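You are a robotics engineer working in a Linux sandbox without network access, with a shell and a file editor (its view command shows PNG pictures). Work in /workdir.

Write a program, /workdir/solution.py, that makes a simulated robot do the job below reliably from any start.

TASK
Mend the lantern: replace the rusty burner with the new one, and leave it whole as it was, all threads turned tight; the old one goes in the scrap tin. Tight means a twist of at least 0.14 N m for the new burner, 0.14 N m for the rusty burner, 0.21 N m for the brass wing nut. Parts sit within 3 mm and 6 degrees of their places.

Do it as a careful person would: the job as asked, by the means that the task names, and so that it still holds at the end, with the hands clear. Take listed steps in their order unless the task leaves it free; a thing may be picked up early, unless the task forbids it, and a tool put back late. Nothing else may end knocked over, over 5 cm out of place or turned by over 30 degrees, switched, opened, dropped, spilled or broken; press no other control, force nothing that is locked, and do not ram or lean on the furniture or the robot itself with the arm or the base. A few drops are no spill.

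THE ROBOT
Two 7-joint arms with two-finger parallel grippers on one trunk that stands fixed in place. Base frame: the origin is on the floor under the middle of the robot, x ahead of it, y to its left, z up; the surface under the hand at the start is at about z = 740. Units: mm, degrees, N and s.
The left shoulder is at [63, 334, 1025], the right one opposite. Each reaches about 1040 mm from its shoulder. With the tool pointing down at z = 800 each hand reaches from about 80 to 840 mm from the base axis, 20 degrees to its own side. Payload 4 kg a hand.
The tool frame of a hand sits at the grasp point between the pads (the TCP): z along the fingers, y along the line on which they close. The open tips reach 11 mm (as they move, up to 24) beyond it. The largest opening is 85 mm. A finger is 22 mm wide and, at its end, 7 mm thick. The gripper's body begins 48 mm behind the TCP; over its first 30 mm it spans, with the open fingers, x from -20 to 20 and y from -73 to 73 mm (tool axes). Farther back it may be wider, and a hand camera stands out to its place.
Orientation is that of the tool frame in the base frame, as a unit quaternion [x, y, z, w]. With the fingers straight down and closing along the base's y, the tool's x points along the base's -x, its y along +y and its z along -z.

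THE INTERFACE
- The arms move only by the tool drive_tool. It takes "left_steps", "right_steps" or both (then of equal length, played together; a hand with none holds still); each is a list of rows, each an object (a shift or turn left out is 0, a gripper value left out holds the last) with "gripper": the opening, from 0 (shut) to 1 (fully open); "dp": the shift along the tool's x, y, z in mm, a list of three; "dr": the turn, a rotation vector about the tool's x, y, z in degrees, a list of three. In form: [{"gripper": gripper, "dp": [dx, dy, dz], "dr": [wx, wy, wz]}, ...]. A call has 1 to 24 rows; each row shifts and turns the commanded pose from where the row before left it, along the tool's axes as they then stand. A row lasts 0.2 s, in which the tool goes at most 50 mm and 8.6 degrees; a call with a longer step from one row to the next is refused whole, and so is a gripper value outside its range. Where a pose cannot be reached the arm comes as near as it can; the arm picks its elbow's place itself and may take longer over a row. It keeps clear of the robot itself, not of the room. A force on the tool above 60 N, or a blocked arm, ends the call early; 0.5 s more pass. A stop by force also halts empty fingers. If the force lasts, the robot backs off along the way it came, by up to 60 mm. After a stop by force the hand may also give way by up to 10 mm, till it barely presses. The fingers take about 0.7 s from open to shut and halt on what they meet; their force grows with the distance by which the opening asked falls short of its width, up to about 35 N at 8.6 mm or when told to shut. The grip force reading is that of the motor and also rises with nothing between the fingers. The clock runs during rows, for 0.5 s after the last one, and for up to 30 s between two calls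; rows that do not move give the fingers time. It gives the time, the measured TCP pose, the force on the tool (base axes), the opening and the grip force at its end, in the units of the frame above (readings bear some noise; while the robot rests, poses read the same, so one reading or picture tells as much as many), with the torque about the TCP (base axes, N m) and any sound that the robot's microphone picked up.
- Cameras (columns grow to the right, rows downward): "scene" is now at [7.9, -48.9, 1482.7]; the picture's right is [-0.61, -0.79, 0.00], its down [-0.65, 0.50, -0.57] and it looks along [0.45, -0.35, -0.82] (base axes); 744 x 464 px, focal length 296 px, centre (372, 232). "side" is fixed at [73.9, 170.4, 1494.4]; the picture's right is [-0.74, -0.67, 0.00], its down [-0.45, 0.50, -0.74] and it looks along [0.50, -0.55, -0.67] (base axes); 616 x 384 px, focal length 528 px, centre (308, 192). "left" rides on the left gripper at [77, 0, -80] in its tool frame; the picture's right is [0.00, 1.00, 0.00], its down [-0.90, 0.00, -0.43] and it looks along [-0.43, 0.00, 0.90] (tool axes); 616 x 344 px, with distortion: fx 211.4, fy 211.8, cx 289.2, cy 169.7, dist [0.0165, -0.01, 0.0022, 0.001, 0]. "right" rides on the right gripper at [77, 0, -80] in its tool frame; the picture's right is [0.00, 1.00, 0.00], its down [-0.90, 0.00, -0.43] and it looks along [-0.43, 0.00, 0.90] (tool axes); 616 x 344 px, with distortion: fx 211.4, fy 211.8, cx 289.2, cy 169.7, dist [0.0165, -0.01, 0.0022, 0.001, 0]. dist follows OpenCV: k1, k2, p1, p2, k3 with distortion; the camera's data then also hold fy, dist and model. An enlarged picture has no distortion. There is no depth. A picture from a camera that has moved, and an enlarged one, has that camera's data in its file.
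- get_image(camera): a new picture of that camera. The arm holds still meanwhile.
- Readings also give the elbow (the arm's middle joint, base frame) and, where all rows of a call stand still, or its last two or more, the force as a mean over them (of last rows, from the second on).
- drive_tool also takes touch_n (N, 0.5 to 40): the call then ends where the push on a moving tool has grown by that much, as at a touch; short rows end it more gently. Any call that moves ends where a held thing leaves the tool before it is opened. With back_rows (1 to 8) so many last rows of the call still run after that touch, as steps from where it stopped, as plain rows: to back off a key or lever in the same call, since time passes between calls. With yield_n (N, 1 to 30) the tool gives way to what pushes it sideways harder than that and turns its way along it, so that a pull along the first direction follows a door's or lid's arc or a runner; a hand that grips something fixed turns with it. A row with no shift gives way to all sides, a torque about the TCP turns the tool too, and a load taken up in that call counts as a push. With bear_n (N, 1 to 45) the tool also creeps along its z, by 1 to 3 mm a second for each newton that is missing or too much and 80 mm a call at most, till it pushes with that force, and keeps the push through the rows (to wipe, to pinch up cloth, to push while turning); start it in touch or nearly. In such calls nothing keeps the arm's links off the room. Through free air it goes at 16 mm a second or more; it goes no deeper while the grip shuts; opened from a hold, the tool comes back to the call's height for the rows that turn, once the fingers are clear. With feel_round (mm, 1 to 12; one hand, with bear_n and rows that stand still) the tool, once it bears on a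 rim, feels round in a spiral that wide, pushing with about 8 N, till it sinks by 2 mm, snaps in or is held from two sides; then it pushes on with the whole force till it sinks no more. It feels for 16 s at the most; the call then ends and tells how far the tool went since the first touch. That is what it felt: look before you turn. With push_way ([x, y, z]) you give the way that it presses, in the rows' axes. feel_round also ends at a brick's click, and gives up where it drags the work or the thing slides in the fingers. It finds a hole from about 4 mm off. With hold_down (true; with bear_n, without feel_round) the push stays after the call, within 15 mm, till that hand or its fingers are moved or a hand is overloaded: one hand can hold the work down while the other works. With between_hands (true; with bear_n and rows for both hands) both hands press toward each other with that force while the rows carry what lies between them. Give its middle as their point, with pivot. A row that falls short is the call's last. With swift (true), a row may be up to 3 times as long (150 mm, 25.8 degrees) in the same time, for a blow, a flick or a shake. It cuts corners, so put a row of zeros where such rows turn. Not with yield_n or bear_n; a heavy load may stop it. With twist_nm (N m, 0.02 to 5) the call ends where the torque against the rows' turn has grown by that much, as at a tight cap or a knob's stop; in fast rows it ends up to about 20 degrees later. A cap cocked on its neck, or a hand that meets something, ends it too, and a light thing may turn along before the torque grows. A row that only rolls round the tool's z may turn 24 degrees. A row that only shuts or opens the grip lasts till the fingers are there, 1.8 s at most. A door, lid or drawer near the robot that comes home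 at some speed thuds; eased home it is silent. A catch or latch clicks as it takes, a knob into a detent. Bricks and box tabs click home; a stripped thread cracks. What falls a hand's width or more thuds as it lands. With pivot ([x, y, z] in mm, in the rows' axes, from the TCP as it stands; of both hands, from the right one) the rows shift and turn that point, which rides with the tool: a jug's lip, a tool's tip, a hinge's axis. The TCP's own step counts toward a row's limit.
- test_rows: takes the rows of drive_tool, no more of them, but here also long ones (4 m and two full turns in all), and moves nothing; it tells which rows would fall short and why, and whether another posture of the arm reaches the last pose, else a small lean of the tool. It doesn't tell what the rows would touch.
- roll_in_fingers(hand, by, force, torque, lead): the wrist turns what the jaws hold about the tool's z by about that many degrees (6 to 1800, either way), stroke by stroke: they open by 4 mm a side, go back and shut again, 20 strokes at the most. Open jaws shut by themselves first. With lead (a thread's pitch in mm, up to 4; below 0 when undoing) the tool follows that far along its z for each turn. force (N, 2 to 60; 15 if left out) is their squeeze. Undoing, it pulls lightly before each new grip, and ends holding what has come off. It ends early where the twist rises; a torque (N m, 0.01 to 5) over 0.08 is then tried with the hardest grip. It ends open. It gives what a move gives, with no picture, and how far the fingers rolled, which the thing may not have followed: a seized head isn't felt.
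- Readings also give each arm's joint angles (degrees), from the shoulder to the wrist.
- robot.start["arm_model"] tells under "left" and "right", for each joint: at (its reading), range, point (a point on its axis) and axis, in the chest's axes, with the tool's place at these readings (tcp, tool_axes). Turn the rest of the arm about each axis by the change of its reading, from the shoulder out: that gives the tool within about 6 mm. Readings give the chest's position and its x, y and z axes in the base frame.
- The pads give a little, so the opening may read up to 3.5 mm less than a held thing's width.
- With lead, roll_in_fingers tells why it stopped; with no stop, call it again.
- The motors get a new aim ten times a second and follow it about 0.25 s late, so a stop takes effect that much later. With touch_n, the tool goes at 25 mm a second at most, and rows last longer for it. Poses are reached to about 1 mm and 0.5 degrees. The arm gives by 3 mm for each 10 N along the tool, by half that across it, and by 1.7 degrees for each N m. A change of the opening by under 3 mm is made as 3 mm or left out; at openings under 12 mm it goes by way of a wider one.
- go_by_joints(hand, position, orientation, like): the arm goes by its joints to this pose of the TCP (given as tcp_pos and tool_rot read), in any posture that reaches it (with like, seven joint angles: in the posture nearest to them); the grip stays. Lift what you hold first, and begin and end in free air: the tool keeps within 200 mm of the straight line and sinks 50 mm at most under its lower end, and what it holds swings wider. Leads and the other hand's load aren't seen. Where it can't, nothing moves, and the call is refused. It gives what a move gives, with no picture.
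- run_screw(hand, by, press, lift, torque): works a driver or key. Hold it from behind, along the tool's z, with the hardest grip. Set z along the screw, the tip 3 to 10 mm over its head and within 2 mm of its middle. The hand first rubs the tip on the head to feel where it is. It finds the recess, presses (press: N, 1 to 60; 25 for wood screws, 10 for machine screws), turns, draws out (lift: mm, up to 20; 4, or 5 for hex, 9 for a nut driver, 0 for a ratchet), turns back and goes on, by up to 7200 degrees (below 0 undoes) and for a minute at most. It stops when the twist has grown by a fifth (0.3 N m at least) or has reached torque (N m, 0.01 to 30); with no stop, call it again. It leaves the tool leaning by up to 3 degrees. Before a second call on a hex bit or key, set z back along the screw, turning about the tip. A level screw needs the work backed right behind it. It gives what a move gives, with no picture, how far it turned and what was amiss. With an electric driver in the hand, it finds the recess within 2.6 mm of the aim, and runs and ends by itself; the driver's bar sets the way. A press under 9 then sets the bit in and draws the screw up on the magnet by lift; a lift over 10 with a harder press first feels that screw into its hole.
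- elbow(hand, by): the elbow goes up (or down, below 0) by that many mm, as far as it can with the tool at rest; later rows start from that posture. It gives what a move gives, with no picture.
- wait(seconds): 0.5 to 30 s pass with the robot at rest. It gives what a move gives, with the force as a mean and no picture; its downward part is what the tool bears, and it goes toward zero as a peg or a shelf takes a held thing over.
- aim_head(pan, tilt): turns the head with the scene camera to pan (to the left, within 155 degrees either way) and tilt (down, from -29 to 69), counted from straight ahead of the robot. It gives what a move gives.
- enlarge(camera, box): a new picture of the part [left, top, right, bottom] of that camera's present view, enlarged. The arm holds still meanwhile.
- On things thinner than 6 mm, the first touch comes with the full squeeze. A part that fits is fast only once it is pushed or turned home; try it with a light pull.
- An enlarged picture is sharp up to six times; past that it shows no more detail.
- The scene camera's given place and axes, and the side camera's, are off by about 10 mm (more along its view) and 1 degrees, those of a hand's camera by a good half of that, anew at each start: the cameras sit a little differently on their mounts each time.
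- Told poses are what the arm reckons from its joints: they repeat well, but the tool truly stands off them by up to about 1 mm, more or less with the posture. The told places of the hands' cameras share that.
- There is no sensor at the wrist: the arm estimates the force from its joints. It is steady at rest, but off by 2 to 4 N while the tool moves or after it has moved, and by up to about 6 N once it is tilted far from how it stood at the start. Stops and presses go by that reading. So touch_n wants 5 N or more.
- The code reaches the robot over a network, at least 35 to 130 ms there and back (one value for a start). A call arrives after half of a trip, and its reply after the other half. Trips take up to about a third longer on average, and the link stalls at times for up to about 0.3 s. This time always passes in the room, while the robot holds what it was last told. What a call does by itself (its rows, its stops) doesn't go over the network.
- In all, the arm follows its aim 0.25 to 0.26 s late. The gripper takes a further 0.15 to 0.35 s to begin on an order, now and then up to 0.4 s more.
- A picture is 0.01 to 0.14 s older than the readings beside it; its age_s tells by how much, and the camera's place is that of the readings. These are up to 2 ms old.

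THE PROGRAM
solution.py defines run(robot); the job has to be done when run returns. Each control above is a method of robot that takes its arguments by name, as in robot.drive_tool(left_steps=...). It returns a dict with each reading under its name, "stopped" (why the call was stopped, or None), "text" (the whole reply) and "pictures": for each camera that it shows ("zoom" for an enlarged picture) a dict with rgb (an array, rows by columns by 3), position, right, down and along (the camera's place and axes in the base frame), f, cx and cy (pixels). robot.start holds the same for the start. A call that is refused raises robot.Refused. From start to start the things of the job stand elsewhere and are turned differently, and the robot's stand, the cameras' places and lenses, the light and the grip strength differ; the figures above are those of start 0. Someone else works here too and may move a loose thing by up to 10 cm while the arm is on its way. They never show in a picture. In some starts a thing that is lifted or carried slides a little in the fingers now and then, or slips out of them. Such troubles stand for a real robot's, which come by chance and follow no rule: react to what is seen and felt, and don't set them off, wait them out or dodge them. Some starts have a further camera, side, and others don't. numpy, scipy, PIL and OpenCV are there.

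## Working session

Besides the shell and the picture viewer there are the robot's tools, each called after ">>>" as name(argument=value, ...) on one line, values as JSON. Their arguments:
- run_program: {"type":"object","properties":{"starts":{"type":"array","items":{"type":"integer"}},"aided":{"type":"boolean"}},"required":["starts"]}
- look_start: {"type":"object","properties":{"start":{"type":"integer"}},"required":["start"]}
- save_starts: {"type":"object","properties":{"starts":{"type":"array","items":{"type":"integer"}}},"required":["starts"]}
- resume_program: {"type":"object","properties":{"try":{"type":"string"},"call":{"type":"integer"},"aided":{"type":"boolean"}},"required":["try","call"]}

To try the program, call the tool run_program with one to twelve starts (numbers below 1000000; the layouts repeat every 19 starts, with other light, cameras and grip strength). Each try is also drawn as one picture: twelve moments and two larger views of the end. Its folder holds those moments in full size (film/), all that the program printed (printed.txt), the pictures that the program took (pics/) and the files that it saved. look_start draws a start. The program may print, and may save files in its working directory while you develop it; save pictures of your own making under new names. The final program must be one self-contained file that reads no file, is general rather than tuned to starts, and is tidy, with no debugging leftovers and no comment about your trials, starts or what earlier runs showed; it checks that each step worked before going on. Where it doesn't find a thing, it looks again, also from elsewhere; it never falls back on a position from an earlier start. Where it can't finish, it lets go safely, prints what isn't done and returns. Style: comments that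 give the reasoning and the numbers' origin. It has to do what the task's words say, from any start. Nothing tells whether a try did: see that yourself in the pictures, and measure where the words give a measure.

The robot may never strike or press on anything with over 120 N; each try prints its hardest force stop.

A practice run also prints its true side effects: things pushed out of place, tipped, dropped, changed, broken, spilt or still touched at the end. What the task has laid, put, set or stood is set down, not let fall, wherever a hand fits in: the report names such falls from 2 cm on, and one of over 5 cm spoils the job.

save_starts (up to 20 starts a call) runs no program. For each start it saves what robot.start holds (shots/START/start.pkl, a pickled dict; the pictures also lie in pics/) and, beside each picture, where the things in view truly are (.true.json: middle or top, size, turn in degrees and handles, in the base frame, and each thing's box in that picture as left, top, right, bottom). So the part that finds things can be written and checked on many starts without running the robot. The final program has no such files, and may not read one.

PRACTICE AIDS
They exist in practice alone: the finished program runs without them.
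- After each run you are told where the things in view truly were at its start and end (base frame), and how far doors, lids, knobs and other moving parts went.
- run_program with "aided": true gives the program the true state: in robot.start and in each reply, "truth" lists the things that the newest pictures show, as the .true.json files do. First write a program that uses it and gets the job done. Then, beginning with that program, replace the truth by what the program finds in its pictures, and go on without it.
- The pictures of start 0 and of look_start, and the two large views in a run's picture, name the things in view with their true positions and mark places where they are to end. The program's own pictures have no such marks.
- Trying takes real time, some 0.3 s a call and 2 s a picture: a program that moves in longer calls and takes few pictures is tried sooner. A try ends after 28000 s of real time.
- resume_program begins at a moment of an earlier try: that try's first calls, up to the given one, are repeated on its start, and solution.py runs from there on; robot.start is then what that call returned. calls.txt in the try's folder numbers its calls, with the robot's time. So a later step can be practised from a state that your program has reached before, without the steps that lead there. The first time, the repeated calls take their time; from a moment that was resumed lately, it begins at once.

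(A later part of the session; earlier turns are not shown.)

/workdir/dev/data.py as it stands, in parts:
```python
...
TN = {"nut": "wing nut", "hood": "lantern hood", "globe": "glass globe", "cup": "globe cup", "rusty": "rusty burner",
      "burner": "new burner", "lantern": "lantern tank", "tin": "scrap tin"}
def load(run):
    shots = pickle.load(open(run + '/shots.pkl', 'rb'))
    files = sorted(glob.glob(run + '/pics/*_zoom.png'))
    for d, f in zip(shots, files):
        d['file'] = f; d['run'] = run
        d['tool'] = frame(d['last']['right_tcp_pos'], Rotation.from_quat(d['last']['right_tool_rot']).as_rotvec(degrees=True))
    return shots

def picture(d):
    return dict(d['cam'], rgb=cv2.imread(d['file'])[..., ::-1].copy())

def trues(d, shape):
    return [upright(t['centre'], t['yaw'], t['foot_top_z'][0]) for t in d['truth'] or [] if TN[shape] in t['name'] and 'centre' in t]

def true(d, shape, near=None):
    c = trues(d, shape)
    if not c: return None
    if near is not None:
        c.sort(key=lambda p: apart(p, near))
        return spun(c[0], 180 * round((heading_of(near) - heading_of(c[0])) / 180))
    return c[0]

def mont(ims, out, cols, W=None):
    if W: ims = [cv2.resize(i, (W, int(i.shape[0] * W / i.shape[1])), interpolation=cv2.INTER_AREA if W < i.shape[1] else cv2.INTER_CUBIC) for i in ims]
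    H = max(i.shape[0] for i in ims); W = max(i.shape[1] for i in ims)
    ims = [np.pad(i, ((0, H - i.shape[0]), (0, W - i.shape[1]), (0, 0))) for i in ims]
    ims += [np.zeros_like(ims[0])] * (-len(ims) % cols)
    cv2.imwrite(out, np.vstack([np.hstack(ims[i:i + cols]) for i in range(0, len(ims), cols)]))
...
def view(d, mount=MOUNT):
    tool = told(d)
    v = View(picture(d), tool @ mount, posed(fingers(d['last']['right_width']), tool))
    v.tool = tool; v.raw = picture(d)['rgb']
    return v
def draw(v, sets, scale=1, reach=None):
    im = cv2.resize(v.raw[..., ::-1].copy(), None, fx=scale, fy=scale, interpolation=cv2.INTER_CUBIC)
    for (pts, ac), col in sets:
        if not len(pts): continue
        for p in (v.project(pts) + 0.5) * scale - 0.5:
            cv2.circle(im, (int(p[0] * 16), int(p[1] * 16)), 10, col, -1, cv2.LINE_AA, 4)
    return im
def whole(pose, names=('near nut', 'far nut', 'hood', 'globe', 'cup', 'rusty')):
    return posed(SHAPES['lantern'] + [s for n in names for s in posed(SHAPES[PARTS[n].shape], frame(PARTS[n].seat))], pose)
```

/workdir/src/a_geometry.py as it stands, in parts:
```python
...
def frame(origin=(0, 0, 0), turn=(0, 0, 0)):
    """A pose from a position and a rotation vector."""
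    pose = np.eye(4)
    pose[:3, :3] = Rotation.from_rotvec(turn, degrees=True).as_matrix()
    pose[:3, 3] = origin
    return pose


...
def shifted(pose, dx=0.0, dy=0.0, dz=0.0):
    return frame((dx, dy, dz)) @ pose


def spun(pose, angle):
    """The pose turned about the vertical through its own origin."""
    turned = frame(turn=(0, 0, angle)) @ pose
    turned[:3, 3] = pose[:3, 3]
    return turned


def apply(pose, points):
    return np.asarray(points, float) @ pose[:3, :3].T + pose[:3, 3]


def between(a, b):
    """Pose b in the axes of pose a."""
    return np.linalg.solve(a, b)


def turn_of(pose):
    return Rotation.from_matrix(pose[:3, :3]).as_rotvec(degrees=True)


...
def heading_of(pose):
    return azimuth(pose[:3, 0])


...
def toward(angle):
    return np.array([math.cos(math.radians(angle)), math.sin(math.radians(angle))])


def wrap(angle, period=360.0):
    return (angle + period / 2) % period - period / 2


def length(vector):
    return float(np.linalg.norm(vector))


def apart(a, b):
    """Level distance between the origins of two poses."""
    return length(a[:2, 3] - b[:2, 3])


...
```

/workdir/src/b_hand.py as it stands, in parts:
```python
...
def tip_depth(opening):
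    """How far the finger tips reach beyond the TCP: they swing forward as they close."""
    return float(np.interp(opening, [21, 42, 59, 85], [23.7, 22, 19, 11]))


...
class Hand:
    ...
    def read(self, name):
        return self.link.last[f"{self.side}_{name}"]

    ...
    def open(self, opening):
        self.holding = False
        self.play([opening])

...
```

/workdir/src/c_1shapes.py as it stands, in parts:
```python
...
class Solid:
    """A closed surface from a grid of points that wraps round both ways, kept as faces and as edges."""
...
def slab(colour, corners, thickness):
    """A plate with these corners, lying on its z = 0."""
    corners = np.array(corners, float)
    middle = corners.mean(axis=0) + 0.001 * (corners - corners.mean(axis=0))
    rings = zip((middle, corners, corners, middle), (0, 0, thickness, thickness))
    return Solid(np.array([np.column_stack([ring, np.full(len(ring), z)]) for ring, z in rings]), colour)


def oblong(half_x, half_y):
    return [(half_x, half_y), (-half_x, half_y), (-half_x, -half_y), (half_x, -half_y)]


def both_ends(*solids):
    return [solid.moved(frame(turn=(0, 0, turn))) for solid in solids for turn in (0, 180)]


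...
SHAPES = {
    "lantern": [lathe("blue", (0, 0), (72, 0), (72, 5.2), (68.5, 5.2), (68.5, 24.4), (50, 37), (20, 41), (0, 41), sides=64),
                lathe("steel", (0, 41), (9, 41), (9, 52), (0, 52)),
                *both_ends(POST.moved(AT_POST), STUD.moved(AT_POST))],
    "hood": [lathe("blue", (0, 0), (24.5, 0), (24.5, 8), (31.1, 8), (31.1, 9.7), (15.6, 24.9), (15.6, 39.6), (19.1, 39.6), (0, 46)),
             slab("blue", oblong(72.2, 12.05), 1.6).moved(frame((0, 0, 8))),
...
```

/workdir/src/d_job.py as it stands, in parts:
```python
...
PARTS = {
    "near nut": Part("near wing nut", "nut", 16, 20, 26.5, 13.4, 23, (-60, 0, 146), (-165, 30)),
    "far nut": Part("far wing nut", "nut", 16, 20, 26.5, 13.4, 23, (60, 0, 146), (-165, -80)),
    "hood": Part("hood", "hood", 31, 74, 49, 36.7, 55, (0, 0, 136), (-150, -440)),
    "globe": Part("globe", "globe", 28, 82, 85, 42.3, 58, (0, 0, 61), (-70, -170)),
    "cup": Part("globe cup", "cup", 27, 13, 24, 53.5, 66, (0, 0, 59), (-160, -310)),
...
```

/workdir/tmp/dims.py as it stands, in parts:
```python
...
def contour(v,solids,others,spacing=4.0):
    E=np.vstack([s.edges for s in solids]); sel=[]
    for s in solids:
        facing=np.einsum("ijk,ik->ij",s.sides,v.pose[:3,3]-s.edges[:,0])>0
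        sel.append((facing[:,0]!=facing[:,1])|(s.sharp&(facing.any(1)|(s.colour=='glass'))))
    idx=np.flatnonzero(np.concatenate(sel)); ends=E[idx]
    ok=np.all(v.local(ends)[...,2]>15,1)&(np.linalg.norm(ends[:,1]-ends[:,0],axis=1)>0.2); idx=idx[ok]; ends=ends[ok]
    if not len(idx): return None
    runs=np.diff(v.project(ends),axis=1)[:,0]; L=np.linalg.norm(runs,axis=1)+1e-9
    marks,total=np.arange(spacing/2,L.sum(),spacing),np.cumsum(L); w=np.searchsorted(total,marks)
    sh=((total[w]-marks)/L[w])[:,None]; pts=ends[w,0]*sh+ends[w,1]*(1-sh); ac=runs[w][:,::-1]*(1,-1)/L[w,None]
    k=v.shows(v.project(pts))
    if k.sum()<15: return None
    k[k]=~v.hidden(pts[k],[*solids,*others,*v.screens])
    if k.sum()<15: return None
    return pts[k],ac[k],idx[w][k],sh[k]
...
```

View /workdir/tmp/o.png

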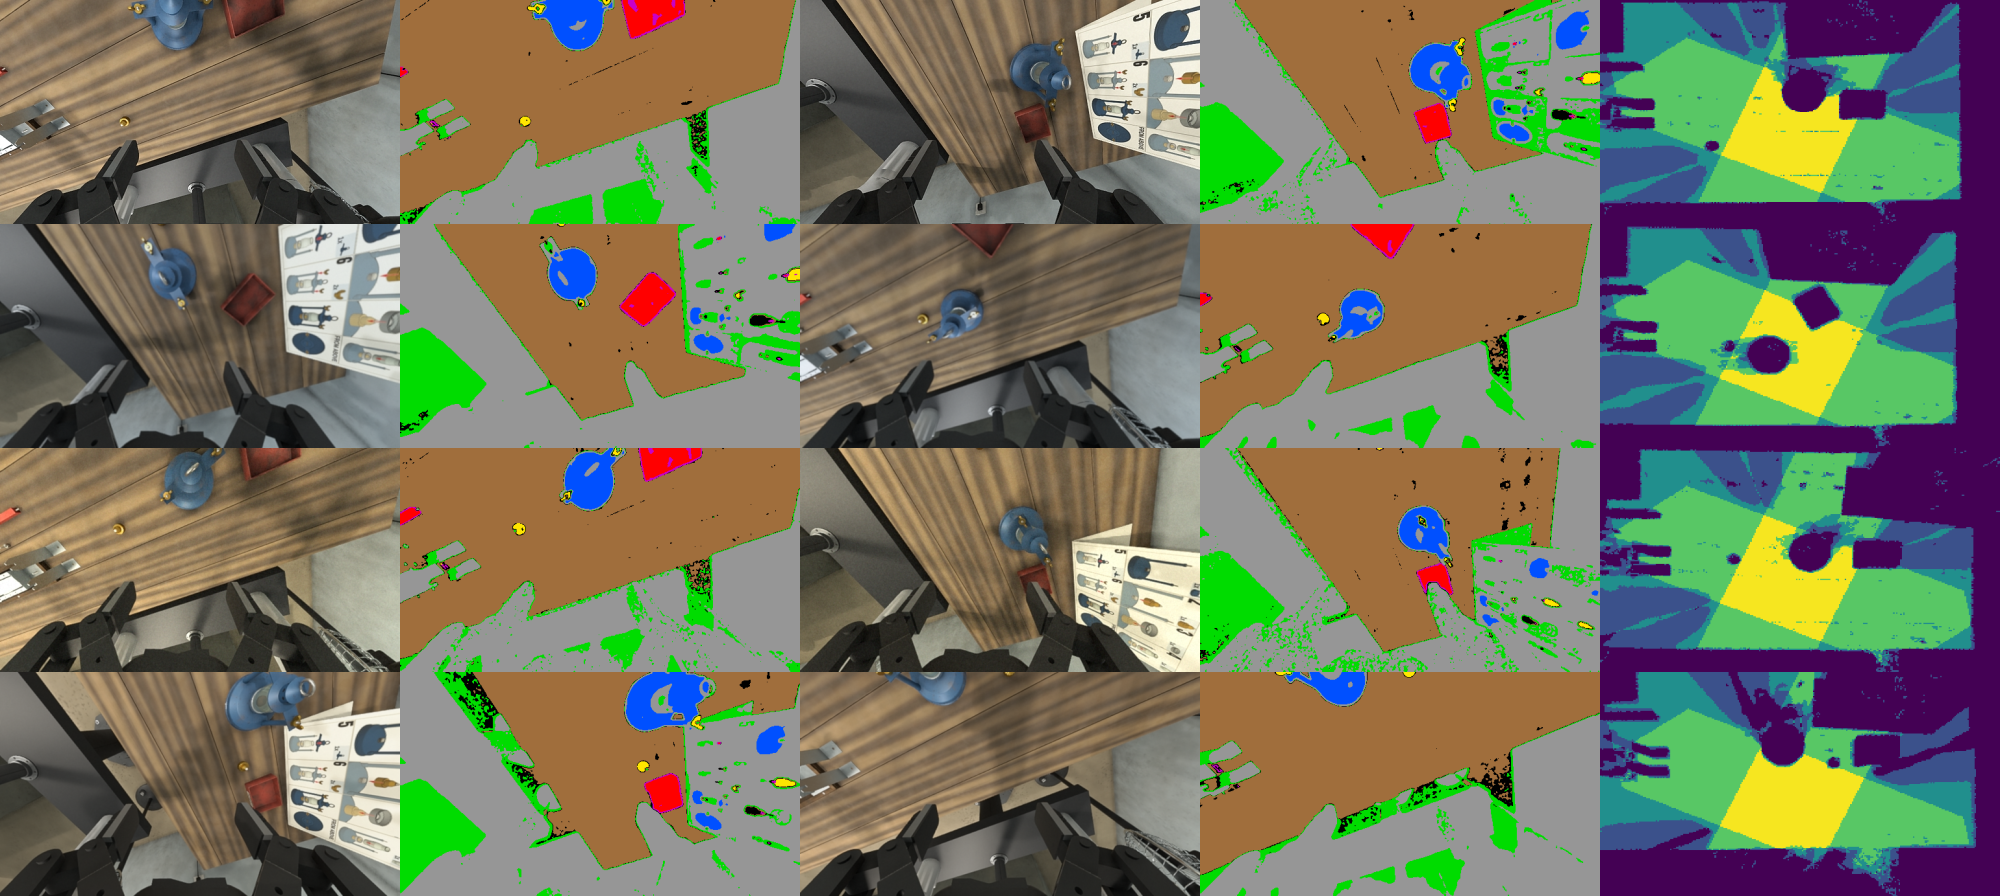

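```bash
cd /workdir; cat > src/c_2fit.py <<'EOF'


def fingers(opening):
    """The gripper's own fingers and palm in the tool's axes, a little oversize: they hide things from its camera."""
    half, tip = opening / 2 - 0.5, tip_depth(opening)
    sections = [(0.01, half, half + 0.02, tip), (11.8, half, half + 9, tip), (11.8, half, half + 15, tip - 8),
                (11.8, half, half + 16, tip - 24), (15, half, half + 26, tip - 38), (20, 0.6 * half, half + 36, tip - 52),
                (20, 0.3 * half, 0.6 * half + 48, tip - 75), (0.01, 40, 40.02, tip - 75)]
    finger = Solid(np.array([[(x, inner, z), (x, outer, z), (-x, outer, z), (-x, inner, z)]
                             for x, inner, outer, z in sections]), "dark")
    return [*both_ends(finger), slab("dark", oblong(21, 40), 30).moved(frame((0, 0, -78)))]


# ---------------------------------------------------------------- finding shapes in pictures

# Colours as (log red/green, log blue/green), counted from the bench's wood, which takes out the camera's cast.
TINTS = {"wood": (0, 0), "blue": (-0.45, 0.45), "steel": (-0.19, 0.21), "glass": (-0.17, 0.06),
         "brass": (0.05, -0.45), "rust": (0.2, 0), "red": (0.45, 0.04)}


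class View:
    """One picture. `pose` is the camera's (x to the right, y down, z ahead); `screens` are solids that hide things."""

    def __init__(self, picture, pose, screens):
        self.pose, self.screens = pose, screens
        self.f, self.centre = picture["f"], np.array([picture["cx"], picture["cy"]]) - 0.5
        rgb = cv2.GaussianBlur(picture["rgb"].astype(np.float32), (0, 0), 1.0)
        self.size = np.array(rgb.shape[1::-1])
        self.tint = np.log((rgb[..., ::2] + 6) / (rgb[..., 1:2] + 6))
        round_about = cv2.GaussianBlur(rgb, (0, 0), 4) + 12
        light = np.linalg.norm(round_about, axis=2, keepdims=True)
        hue = round_about / light
        self.slopes = []
        for axis in (1, 0):               # shadows and wood grain change only the brightness, so that counts less
            slope = np.gradient(rgb, axis=axis)
            self.slopes.append((slope - 0.7 * hue * np.sum(slope * hue, axis=2, keepdims=True)) / light)

    def local(self, points):
        return (points - self.pose[:3, 3]) @ self.pose[:3, :3]

    def project(self, points):
        local = self.local(points)
        return self.centre + self.f * local[..., :2] / np.maximum(local[..., 2:], 1)

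    def shows(self, pixels):
        return np.all((pixels >= 4) & (pixels < self.size - 4), axis=-1)

    def on_level(self, pixel, height):
        """Where a pixel's ray meets a level plane."""
        ray = self.pose[:3, :3] @ (*((pixel - self.centre) / self.f), 1)
        return self.pose[:3, 3] + ray * (height - self.pose[2, 3]) / min(ray[2], -0.05)

    def coloured(self, colours, wood):
        """The pixels that are nearest to one of these colours."""
        nearest = np.argmin([np.sum((self.tint - wood - tint) ** 2, axis=2) for tint in TINTS.values()], axis=0)
        return np.isin(nearest, [list(TINTS).index(colour) for colour in colours])

    def cover(self, solids):
        """The pixels that the solids take up, each solid taken as convex."""
        mask = np.zeros(self.size[::-1], np.uint8)
        for solid in solids:
            points = solid.grid.reshape(-1, 3)
            points = points[self.local(points)[:, 2] > 10]
            if len(points):
                cv2.fillConvexPoly(mask, cv2.convexHull(np.int32(self.project(points).round())), 1)
        return mask > 0

    def hidden(self, points, solids):
        """Which points lie behind a face: as a mix of its corners they have no share below 0, and over 1 in all."""
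        eye = self.pose[:3, 3]
        rays = (points - eye).astype(np.float32)
        rays *= 1 - 0.6 / np.linalg.norm(rays, axis=1, keepdims=True)       # a face does not hide its own edge
        result = np.zeros(len(points), bool)
        for solid in solids:
            if solid.colour not in ("glass", "hole"):
                corners = solid.faces - eye
                corners = corners[(np.sum(corners[:, 0] * solid.normals, axis=1) < 0) & (abs(np.linalg.det(corners)) > 0.1)]
                shares = rays @ np.linalg.inv(corners).astype(np.float32).transpose(2, 1, 0)
                result |= np.any((shares.min(axis=0) >= 0) & (shares.sum(axis=0) > 1), axis=1)
        return result

    def contour(self, solids, spacing=4.0):
        """Points in sight on the solids' outlines and creases, each with the picture's direction across it."""
        ends = []
        for solid in solids:
            facing = np.einsum("ijk,ik->ij", solid.sides, self.pose[:3, 3] - solid.edges[:, 0]) > 0
            ends.append(solid.edges[(facing[:, 0] != facing[:, 1]) | (solid.sharp & facing[:, 0])])
        ends = np.vstack(ends)
        ends = ends[np.all(self.local(ends)[..., 2] > 15, axis=1) & (np.linalg.norm(ends[:, 1] - ends[:, 0], axis=1) > 0.2)]
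        runs = np.diff(self.project(ends), axis=1)[:, 0]
        lengths = np.linalg.norm(runs, axis=1) + 1e-9
        marks, total = np.arange(spacing / 2, lengths.sum(), spacing), np.cumsum(lengths)
        which = np.searchsorted(total, marks)
        share = ((total[which] - marks) / lengths[which])[:, None]
        points = ends[which, 0] * share + ends[which, 1] * (1 - share)
        across = runs[which][:, ::-1] * (1, -1) / lengths[which, None]
        keep = self.shows(self.project(points))
        keep[keep] = ~self.hidden(points[keep], [*solids, *self.screens])
        return points[keep], across[keep]

    def strength(self, pixels, across):
        """How much of an edge, from 0 to 1, runs through each pixel; 0.02 a pixel is about the faintest real one."""
        x, y = (pixels[..., i].astype(np.float32) for i in (0, 1))
        across = across.astype(np.float32)
        slope = sum(cv2.remap(self.slopes[i], x, y, cv2.INTER_LINEAR) * across[..., i, None] for i in (0, 1))
        slope = np.linalg.norm(slope, axis=-1)
        return slope / (slope + 0.02)

    def misses(self, points, across, reach):
        """How far across each contour point the best edge near it lies, in pixels, and its strength."""
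        steps = np.arange(-reach - 1, reach + 1.1, 0.5)
        found = self.strength(self.project(points)[:, None] + steps[:, None] * across[:, None], across[:, None])
        before, here, after = found[:, :-2], found[:, 1:-1], found[:, 2:]
        worth = here * (here > before) * (here >= after) * np.exp(-0.5 * (steps[1:-1] / reach) ** 2)
        best = np.arange(len(points)), worth.argmax(axis=1)
        bend = np.minimum(before[best] + after[best] - 2 * here[best], -1e-6)
        offset = np.clip((before[best] - after[best]) / (4 * bend), -0.25, 0.25)
        return steps[1:-1][best[1]] + offset, here[best] * (worth[best] > 0)

    def rates(self, points, across, axes):
        """Pixels across the contour for each mm along, and each degree about, the three axes of a pose."""
        local = self.local(points)
        depth = local[:, 2:]
        pull = np.hstack([across, -np.sum(across * local[:, :2], axis=1, keepdims=True) / depth]) * self.f / depth
        pull = pull @ self.pose[:3, :3].T
        return np.hstack([pull @ axes[:3, :3], np.radians(np.cross(points - axes[:3, 3], pull) @ axes[:3, :3])])


def agreement(misses, strengths):
    """From 0 to 1: how much of a contour lies on edges. Bare wood gives about 0.1."""
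    return float(np.sum(strengths * np.exp(-0.5 * (misses / 1.2) ** 2)) / (len(misses) + 10))


def solve_step(rates, misses, strengths, reach, spread, so_far):
    """The step that best takes up the misses; strays count little, and `spread` holds the total near 0."""
    prior = 4 / np.maximum(spread, 1e-4) ** 2         # neighbours err together, as if each were good to 2 pixels
    step, weights = np.zeros(len(spread)), strengths ** 2
    for _ in range(5):
        step = np.linalg.solve((rates.T * weights) @ rates + np.diag(prior), (rates.T * weights) @ misses - prior * so_far)
        weights = strengths ** 2 / (1 + ((misses - rates @ step) / (0.3 * reach + 0.2)) ** 2) ** 2
    return step


def rough_step(view, solids, pose, spread):
    """Tries a grid of shifts and turns, 3 pixels apart, in the three freest ways. Returns the best and its worth."""
    points, across = view.contour(posed(solids, pose))
    if len(points) < 12:
        return np.zeros(6), 0.0
    points, across = (values[::1 + len(values) // 220] for values in (points, across))
    counts = np.minimum(2.5 * spread * np.percentile(abs(view.rates(points, across, pose)), 92, axis=0) // 3, 12)
    counts[np.argsort(counts)[:3]] = 0
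    ways = [np.linspace(-2.5, 2.5, int(2 * count + 1)) * (count > 0) for count in counts]
    grid = np.stack(np.meshgrid(*ways), axis=-1).reshape(-1, 6)
    steps = grid * spread
    turns = Rotation.from_rotvec(steps[:, 3:], degrees=True).as_matrix()
    moved = apply(np.linalg.inv(pose), points) @ turns.transpose(0, 2, 1) + steps[:, None, :3]
    worth = view.strength(view.project(apply(pose, moved)), across[None]).mean(axis=1) - 0.003 * np.sum(grid ** 2, axis=1)
    return steps[worth.argmax()], worth.max()


def align(view, solids, guesses, spread):
    """Fits a pose near one of the guesses, and rates it from 0 to 1.

    `spread` tells how far off a guess may be, along and about its own axes (0: not at all).
    """
    spread = np.array(spread, float)
    (total, _), guess = max(((rough_step(view, solids, guess, spread), guess) for guess in guesses), key=lambda r: r[0][1])
    for reach in (5, 4, 3, 2, 2):
        pose = guess @ frame(total[:3], total[3:])
        points, across = view.contour(posed(solids, pose))
        if len(points) < 12:
            return guess, 0.0
        misses, strengths = view.misses(points, across, reach)
        total = total + solve_step(view.rates(points, across, pose), misses, strengths, reach, spread, total)
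    return guess @ frame(total[:3], total[3:]), agreement(misses, strengths)
EOF
python - <<'EOF'
s=open('/workdir/src/c_1shapes.py').read()
s=s.replace('''def both_ends(''','''def posed(solids, pose):
    return [solid.moved(pose) for solid in solids]


def both_ends(''')
open('/workdir/src/c_1shapes.py','w').write(s)
EOF
cat > tmp/t_fit.py <<'EOF'
import sys; sys.path.insert(0,'dev'); sys.path.insert(0,'tmp')
from data import *
import time
np.set_printoptions(precision=2,suppress=True,linewidth=200)
mounts=pickle.load(open('tmp/mounts.pkl','rb'))
rng=np.random.default_rng(0); R={}; bad=[]
def scen(d,but):
    return [s for sh in TN for p in trues(d,sh) if not (sh==but[0] and apart(p,but[1])<1) and apart(p,but[1])<150 for s in posed(SHAPES[sh],p)]
t0=time.time(); n=0
for r in mounts:
    for d in load(r):
        w=d['where'].split('/')[-2]; name=d['name']
        if w not in('on_bench','on_lantern','in_hand'): continue
        shape=PARTS[name].shape; v=view(d,mounts[r]); fing=v.screens
        first=w=='on_lantern' and d['args']['box']!=None and (not R.get('_l') or R['_l']!=(r,d['call']-1))
        if first: R['_l']=(r,d['call']); shape='lantern'
        near=(d['at']['lantern'] if shape=='lantern' else d['tool'])
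        T=true(d,shape,near)
        if T is None: continue
        if shape=='lantern' and w=='on_bench': S=whole(np.eye(4),('near nut','far nut','hood')); v.screens=fing
        else: S=SHAPES[shape]; v.screens=fing+scen(d,(shape,T))
        rnd=shape not in('lantern','hood','nut')
        if w=='in_hand':
            if rnd: T=spun(T,heading_of(d['tool'])-heading_of(T))
            spread=np.array((.5,.5,2.5,0,1.5,0 if rnd else 1 if shape=='hood' else 10))
            off=rng.normal(size=6)*spread*(.5,.5,1,0,.3,1)
        else:
            spread=np.array((2,2,0,0,0,0 if rnd else 3 if shape!='nut' else 5)); off=rng.uniform(-2,2,size=6)*spread
        G=T@frame(off[:3],off[3:])
        gs=[spun(G,a) for a in range(0,180,20)] if shape=='nut' and w!='in_hand' else [G]
        pose,sc=align(v,S,gs,spread); n+=1
        e=between(T,pose); e=np.r_[e[:3,3],turn_of(e)[1],wrap(heading_of(e),180)]
        if shape=='nut' and abs(wrap(heading_of(between(T,pose))))>90: e[3]=0
        # the same at a wrong place
        _,sc2=align(v,S,[shifted(T,*(14*toward(rng.uniform(0,360))))],spread)
        R.setdefault((w,shape),[]).append(np.r_[e,sc,sc2])
        if length(e[:2])>1.1 or abs(e[2])>1.2 or abs(e[4])>(4 if shape=='nut' else 1): bad.append((r,d['call'],w,shape,e,sc)); bad[-1]+=(draw(v,[(v.contour(posed(S,pose)),(0,255,255))]),)
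print((time.time()-t0)/n/2,'s each')
for k,a in R.items():
    if k=='_l': continue
    a=np.array(a); print(k,len(a),'mean',a[:,:5].mean(0),'std',a[:,:5].std(0),'score',np.percentile(a[:,5],[0,10,50]),'wrong',np.percentile(a[:,6],[50,90,100]))
for b in bad: print(b[:5],round(b[5],2))
if bad: mont([b[-1] for b in bad[:12]],'tmp/o.png',3)
EOF
time python tmp/t_fit.py
```

```text
0.10294817621334673 s each
('on_bench', 'burner') 27 mean [-0.06  0.02 -0.    0.   -0.  ] std [0.35 0.36 0.   0.   0.  ] score [0.49 0.54 0.56] wrong [0.14 0.17 0.21]
('on_bench', 'lantern') 24 mean [ 0.16  0.08  0.   -0.   -0.02] std [0.38 0.36 0.   0.   0.25] score [0.47 0.49 0.6 ] wrong [0.21 0.26 0.36]
('on_lantern', 'lantern') 78 mean [ 0.19  0.02  0.   -0.   -0.24] std [0.33 0.34 0.   0.   1.49] score [0.45 0.53 0.57] wrong [0.2  0.29 0.4 ]
('on_lantern', 'nut') 24 mean [-0.18 -0.02  0.    0.   -0.  ] std [0.32 0.26 0.   0.   0.41] score [0.57 0.59 0.64] wrong [0.17 0.22 0.28]
('on_bench', 'nut') 24 mean [ 0.03  0.    0.    0.   -0.19] std [0.36 0.28 0.   0.   0.32] score [0.57 0.58 0.62] wrong [0.13 0.18 0.19]
('on_lantern', 'hood') 12 mean [0.07 0.1  0.   0.   0.09] std [0.31 0.26 0.   0.   0.17] score [0.52 0.53 0.57] wrong [0.17 0.22 0.24]
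('on_bench', 'hood') 14 mean [ 0.05  0.02  0.   -0.    0.14] std [0.27 0.35 0.   0.   0.2 ] score [0.61 0.64 0.66] wrong [0.18 0.28 0.32]
('on_lantern', 'globe') 14 mean [ 0.16 -0.08  0.    0.    0.  ] std [0.4  0.29 0.   0.   0.  ] score [0.33 0.36 0.37] wrong [0.16 0.19 0.21]
('on_bench', 'globe') 14 mean [0.06 0.18 0.   0.   0.  ] std [0.25 0.32 0.   0.   0.  ] score [0.34 0.36 0.38] wrong [0.09 0.13 0.16]
('on_lantern', 'cup') 14 mean [-0.28 -0.13 -0.   -0.   -0.  ] std [0.94 0.56 0.   0.   0.  ] score [0.   0.45 0.52] wrong [0.14 0.18 0.19]
('on_bench', 'cup') 14 mean [-0.32  0.22 -0.   -0.   -0.  ] std [0.25 0.3  0.   0.   0.  ] score [0.5  0.5  0.53] wrong [0.13 0.16 0.16]
('on_lantern', 'rusty') 9 mean [0.25 0.25 0.   0.   0.  ] std [0.35 0.42 0.   0.   0.  ] score [0.5  0.5  0.51] wrong [0.13 0.17 0.2 ]
('on_bench', 'rusty') 5 mean [-0.1   0.02  0.   -0.    0.  ] std [0.27 0.42 0.   0.   0.  ] score [0.48 0.49 0.49] wrong [0.14 0.15 0.16]
('in_hand', 'burner') 6 mean [ 0.15 -0.12  0.   -0.23 -0.  ] std [0.17 0.4  0.37 0.31 0.  ] score [0.52 0.53 0.55] wrong [0.13 0.18 0.2 ]
('on_lantern', 'burner') 5 mean [ 0.19 -0.12  0.   -0.   -0.  ] std [0.25 0.22 0.   0.   0.  ] score [0.57 0.57 0.58] wrong [0.13 0.18 0.2 ]
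('in_hand', 'cup') 9 mean [ 0.06  0.07  0.01 -0.31 -0.  ] std [0.2  0.41 0.34 0.18 0.  ] score [0.45 0.45 0.46] wrong [0.13 0.14 0.17]
('in_hand', 'globe') 4 mean [ 0.09 -0.14  1.01  0.68  0.  ] std [0.2  0.28 0.84 0.93 0.  ] score [0.29 0.33 0.43] wrong [0.16 0.17 0.18]
('in_hand', 'hood') 12 mean [0.13 0.16 0.98 0.21 0.02] std [0.24 0.36 1.06 0.36 0.92] score [0.23 0.24 0.42] wrong [0.19 0.22 0.23]
('in_hand', 'nut') 4 mean [-0.23  0.4  -0.32 -0.72 -0.33] std [0.38 0.27 0.45 0.25 0.29] score [0.58 0.58 0.6 ] wrong [0.14 0.25 0.29]
('runs/031_start10', 188, 'on_lantern', 'cup', array([-3.47, -1.25,  0.  ,  0.  ,  0.  ])) 0.0
('runs/031_start12', 56, 'on_lantern', 'lantern', array([ 0.13, -0.03,  0.  ,  0.  , -3.96])) 0.65
('runs/031_start13', 171, 'on_lantern', 'cup', array([ 0.48,  1.01, -0.  ,  0.  , -0.  ])) 0.5
('runs/031_start13', 182, 'on_lantern', 'lantern', array([ 1.  ,  0.67,  0.  , -0.  ,  0.17])) 0.55
('runs/031_start13', 183, 'on_lantern', 'rusty', array([0.73, 0.86, 0.  , 0.  , 0.  ])) 0.5
('runs/031_start4', 56, 'on_lantern', 'lantern', array([-0.12, -0.59,  0.  , -0.  , -3.97])) 0.65
('runs/034_start1', 54, 'on_lantern', 'lantern', array([ 0.32, -0.06,  0.  , -0.  , -4.82])) 0.65
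('runs/034_start11', 56, 'on_lantern', 'lantern', array([ 0.25, -0.23, -0.  , -0.  , -4.21])) 0.65
('runs/034_start17', 143, 'on_lantern', 'lantern', array([ 0.06,  0.25, -0.  ,  0.  , -4.37])) 0.53
('runs/034_start17', 296, 'in_hand', 'hood', array([-0.1 ,  0.12,  2.47,  0.42, -0.72])) 0.24
('runs/034_start17', 300, 'in_hand', 'hood', array([ 0.58,  0.55,  2.49,  0.35, -1.52])) 0.31
('runs/034_start17', 304, 'in_hand', 'hood', array([ 0.18,  0.8 ,  2.69, -0.19, -1.41])) 0.3
('runs/034_start17', 308, 'in_hand', 'hood', array([ 0.45,  0.48,  0.54, -0.58,  2.21])) 0.29
('runs/034_start21', 55, 'on_lantern', 'lantern', array([-0.13, -0.27,  0.  , -0.  , -1.01])) 0.67
('runs/034_start21', 293, 'in_hand', 'globe', array([0.  , 0.25, 2.45, 2.16, 0.  ])) 0.29
('runs/034_start21', 325, 'in_hand', 'hood', array([ 0.13,  0.63,  1.97,  0.56, -0.02])) 0.27
('runs/034_start3', 310, 'on_lantern', 'lantern', array([ 0.71, -0.39, -0.  , -0.  ,  4.82])) 0.52
('runs/034_start6', 139, 'on_lantern', 'lantern', array([ 0.1 ,  0.02,  0.  ,  0.  , -4.49])) 0.47
('runs/034_start6', 336, 'on_lantern', 'lantern', array([-0.32,  0.6 , -0.  , -0.  , -5.76])) 0.45
real	1m5.039s
user	1m48.813s
sys	0m2.834s
```

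View /workdir/tmp/o.png

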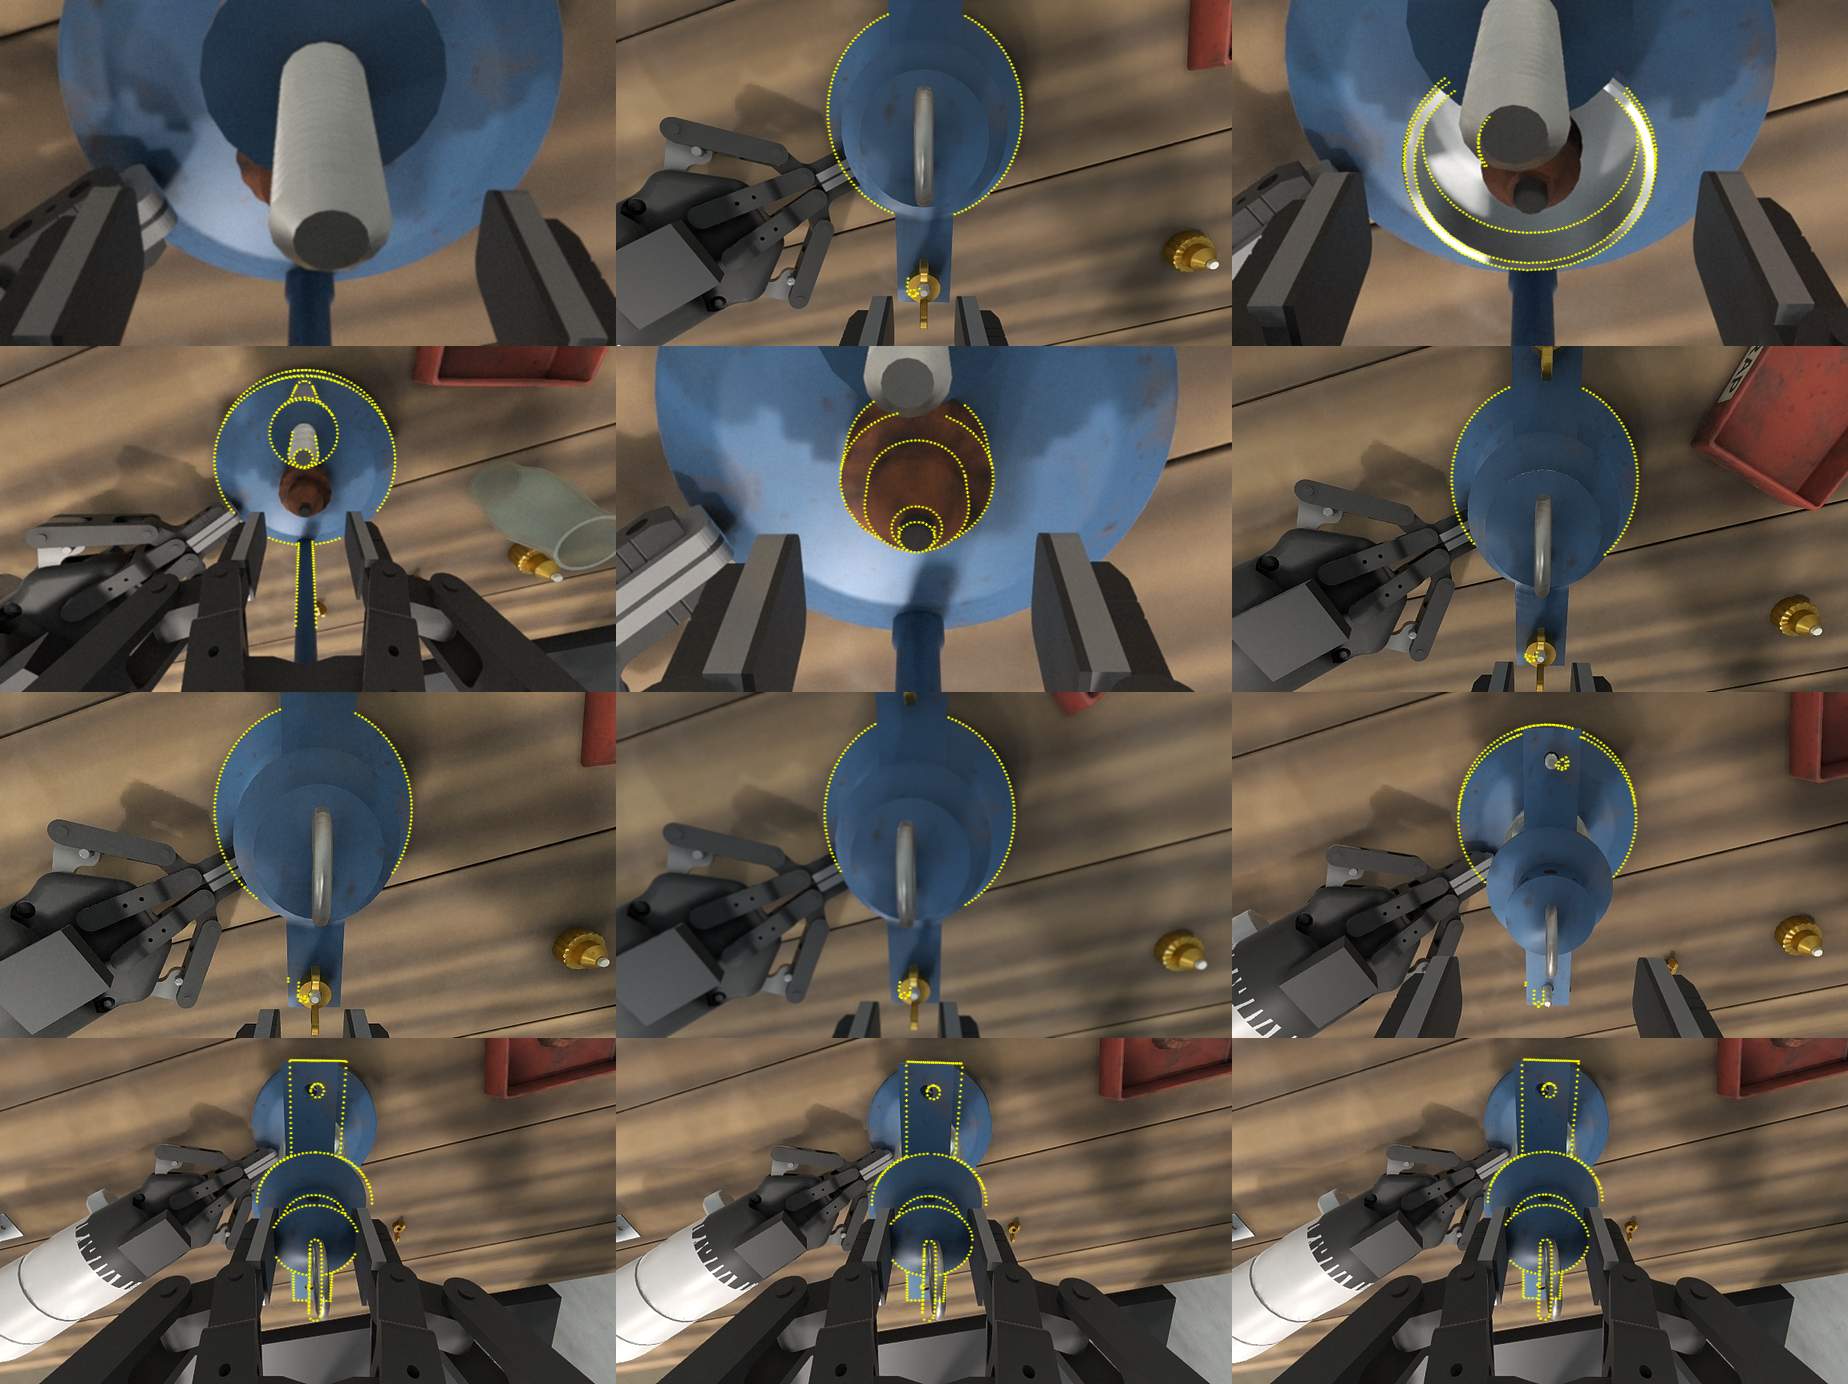

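```bash
cd /workdir; grep -n "put on hood\|in hand hood\|refit/put_on\|refit/pick_up" runs/034_start17/log.txt | cut -c1-250 | tail -24; python - <<'EOF'
import sys; sys.path.insert(0,'dev')
from data import *
for d in load('runs/034_start17')[-7:]:
    print(d['call'],d['where'],[(t['name'][-5:],t['centre'],t['yaw'],t['tilt'],t['foot_top_z']) for t in d['truth'] if 'hood' in t['name'] or 'globe' in t['name']], d['last']['right_tcp_pos'],d['last']['right_width'])
EOF
```

```text
311:293 t625 refit/put_on R4 [540.6 -142.0 947.3] b-15 F[1 -2 -0] Tz-0.07 w36.4 J-12,-42 e1376 |hood 541 -142 936 y-15 t5 |tank 541 -142 820 y-15 t0 
312:294 t627 refit/put_on R14 [541.1 -141.9 939.2] b-15 F[1 -2 -0] Tz-0.03 w36.4 J-12,-42 e1375 |hood 542 -142 928 y-15 t5 |tank 541 -142 820 y-15 t0 ['stopped in row 8 (right hand): the force on the tool changed by as much as was asked; the commande
313:   # put on hood 13.40
314:295 t629 refit/put_on R6 [540.0 -142.0 959.8] b-15 F[0 0 -1] Tz-0.08 w36.4 J-12,-42 e1379 |hood 541 -142 949 y-15 t5 |tank 541 -142 820 y-15 t0 
316:   # in hand hood [ 1.   0.  49.8] [ 0.1  0.  49.8]
317:297 t630 refit/put_on R5 [538.8 -141.3 947.4] b-15 F[1 -0 -0] Tz-0.02 w36.4 J-12,-42 e1377 |hood 540 -141 936 y-15 t5 |tank 541 -142 820 y-15 t0 
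318:298 t632 refit/put_on R14 [541.2 -142.3 939.1] b-15 F[1 -1 -0] Tz-0.16 w36.4 J-12,-42 e1375 |hood 542 -142 928 y-15 t5 |tank 541 -142 820 y-15 t0 ['stopped in row 8 (right hand): the force on the tool changed by as much as was asked; the commande
319:   # put on hood 13.30
320:299 t634 refit/put_on R6 [540.9 -142.6 960.0] b-15 F[0 -0 -1] Tz-0.23 w36.4 J-12,-42 e1379 |hood 541 -142 949 y-15 t5 |tank 541 -142 820 y-15 t0 
322:   # in hand hood [-0.  0. 50.] [ 1.   0.  49.8]
323:301 t636 refit/put_on R4 [541.6 -142.6 947.6] b-15 F[1 -1 -1] Tz-0.12 w36.4 J-12,-42 e1376 |hood 542 -142 937 y-15 t5 |tank 541 -142 820 y-15 t0 
324:302 t638 refit/put_on R14 [541.5 -142.3 939.2] b-15 F[1 -2 -0] Tz0.05 w36.4 J-12,-42 e1375 |hood 542 -142 928 y-15 t5 |tank 541 -142 820 y-15 t0 ['stopped in row 8 (right hand): the force on the tool changed by as much as was asked; the commanded
325:   # put on hood 13.20
326:303 t640 refit/put_on R6 [541.5 -142.2 959.9] b-15 F[0 -1 -2] Tz-0.20 w36.4 J-12,-41 e1379 |hood 542 -142 949 y-15 t5 |tank 541 -142 820 y-15 t0 
328:   # in hand hood [ 0.4  0.  50.9] [-0.  0. 50.]
329:305 t641 refit/put_on R4 [540.5 -141.7 948.1] b-15 F[1 -2 -0] Tz-0.07 w36.4 J-12,-42 e1377 |hood 541 -141 937 y-15 t5 |tank 541 -142 820 y-15 t0 
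330:306 t644 refit/put_on R14 [541.3 -141.6 939.3] b-15 F[2 -1 1] Tz-0.11 w36.4 J-12,-42 e1375 |hood 542 -141 928 y-15 t5 |tank 541 -142 820 y-15 t0 ['stopped in row 8 (right hand): the force on the tool changed by as much as was asked; the commanded
331:   # put on hood 12.40
332:307 t645 refit/put_on R6 [540.8 -141.9 961.0] b-15 F[2 -2 -0] Tz-0.11 w36.4 J-12,-41 e1380 |hood 541 -142 950 y-15 t5 |tank 541 -142 820 y-15 t0 
334:   # in hand hood [ 0.2  0.  50. ] [ 0.4  0.  50.9]
335:309 t647 refit/put_on R5 [541.4 -141.7 948.1] b-15 F[1 -1 0] Tz-0.08 w36.4 J-12,-42 e1377 |hood 542 -141 937 y-15 t5 |tank 541 -142 820 y-15 t0 
336:310 t649 refit/put_on R14 [540.9 -142.8 939.0] b-15 F[1 -2 -0] Tz-0.03 w36.4 J-12,-42 e1375 |hood 541 -142 928 y-15 t5 |tank 541 -142 820 y-15 t0 ['stopped in row 8 (right hand): the force on the tool changed by as much as was asked; the commande
337:   # put on hood 13.00
338:311 t651 refit/put_on R6 [540.3 -142.6 960.0] b-15 F[2 -2 -0] Tz-0.28 w36.4 J-12,-41 e1380 |hood 541 -142 949 y-15 t5 |tank 541 -142 820 y-15 t0 
283 refit/on_lantern/shoot [('e cup', [542.0, -143.0, 805.0], -15.0, 0, [799.0, 812.0]), ('globe', [542.0, -142.0, 842.0], -16.0, 0, [801.0, 883.0]), (' hood', [390.0, -580.0, 777.0], -15.0, 0, [740.0, 813.0])] [542.6, -142.6, 912.7] 57.6
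285 find/on_bench/shoot [('e cup', [542.0, -143.0, 805.0], -15.0, 0, [799.0, 812.0]), ('globe', [542.0, -142.0, 842.0], -16.0, 0, [801.0, 883.0]), (' hood', [390.0, -580.0, 777.0], -15.0, 0, [740.0, 813.0])] [389.3, -580.0, 843.8] 62.7
292 put_on/in_hand/shoot [('e cup', [542.0, -143.0, 805.0], -15.0, 0, [799.0, 812.0]), ('globe', [542.0, -142.0, 842.0], -16.0, 0, [801.0, 883.0]), (' hood', [540.0, -141.0, 948.0], -15.0, 5, [909.0, 987.0])] [539.9, -140.9, 958.8] 36.4
296 put_on/in_hand/shoot [('e cup', [542.0, -143.0, 805.0], -15.0, 0, [799.0, 812.0]), ('globe', [542.0, -142.0, 842.0], -16.0, 0, [801.0, 883.0]), (' hood', [541.0, -142.0, 949.0], -15.0, 5, [910.0, 988.0])] [540.0, -142.0, 959.8] 36.4
300 put_on/in_hand/shoot [('e cup', [542.0, -143.0, 805.0], -15.0, 0, [799.0, 812.0]), ('globe', [542.0, -142.0, 842.0], -16.0, 0, [801.0, 883.0]), (' hood', [541.0, -142.0, 949.0], -15.0, 5, [910.0, 988.0])] [540.9, -142.6, 960.0] 36.4
304 put_on/in_hand/shoot [('e cup', [542.0, -143.0, 805.0], -15.0, 0, [799.0, 812.0]), ('globe', [542.0, -142.0, 842.0], -16.0, 0, [801.0, 883.0]), (' hood', [542.0, -142.0, 949.0], -15.0, 5, [909.0, 988.0])] [541.5, -142.2, 959.9] 36.4
308 put_on/in_hand/shoot [('e cup', [542.0, -143.0, 805.0], -15.0, 0, [799.0, 812.0]), ('globe', [542.0, -142.0, 842.0], -16.0, 0, [801.0, 883.0]), (' hood', [541.0, -142.0, 950.0], -15.0, 5, [911.0, 989.0])] [540.8, -141.9, 961.0] 36.4
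```

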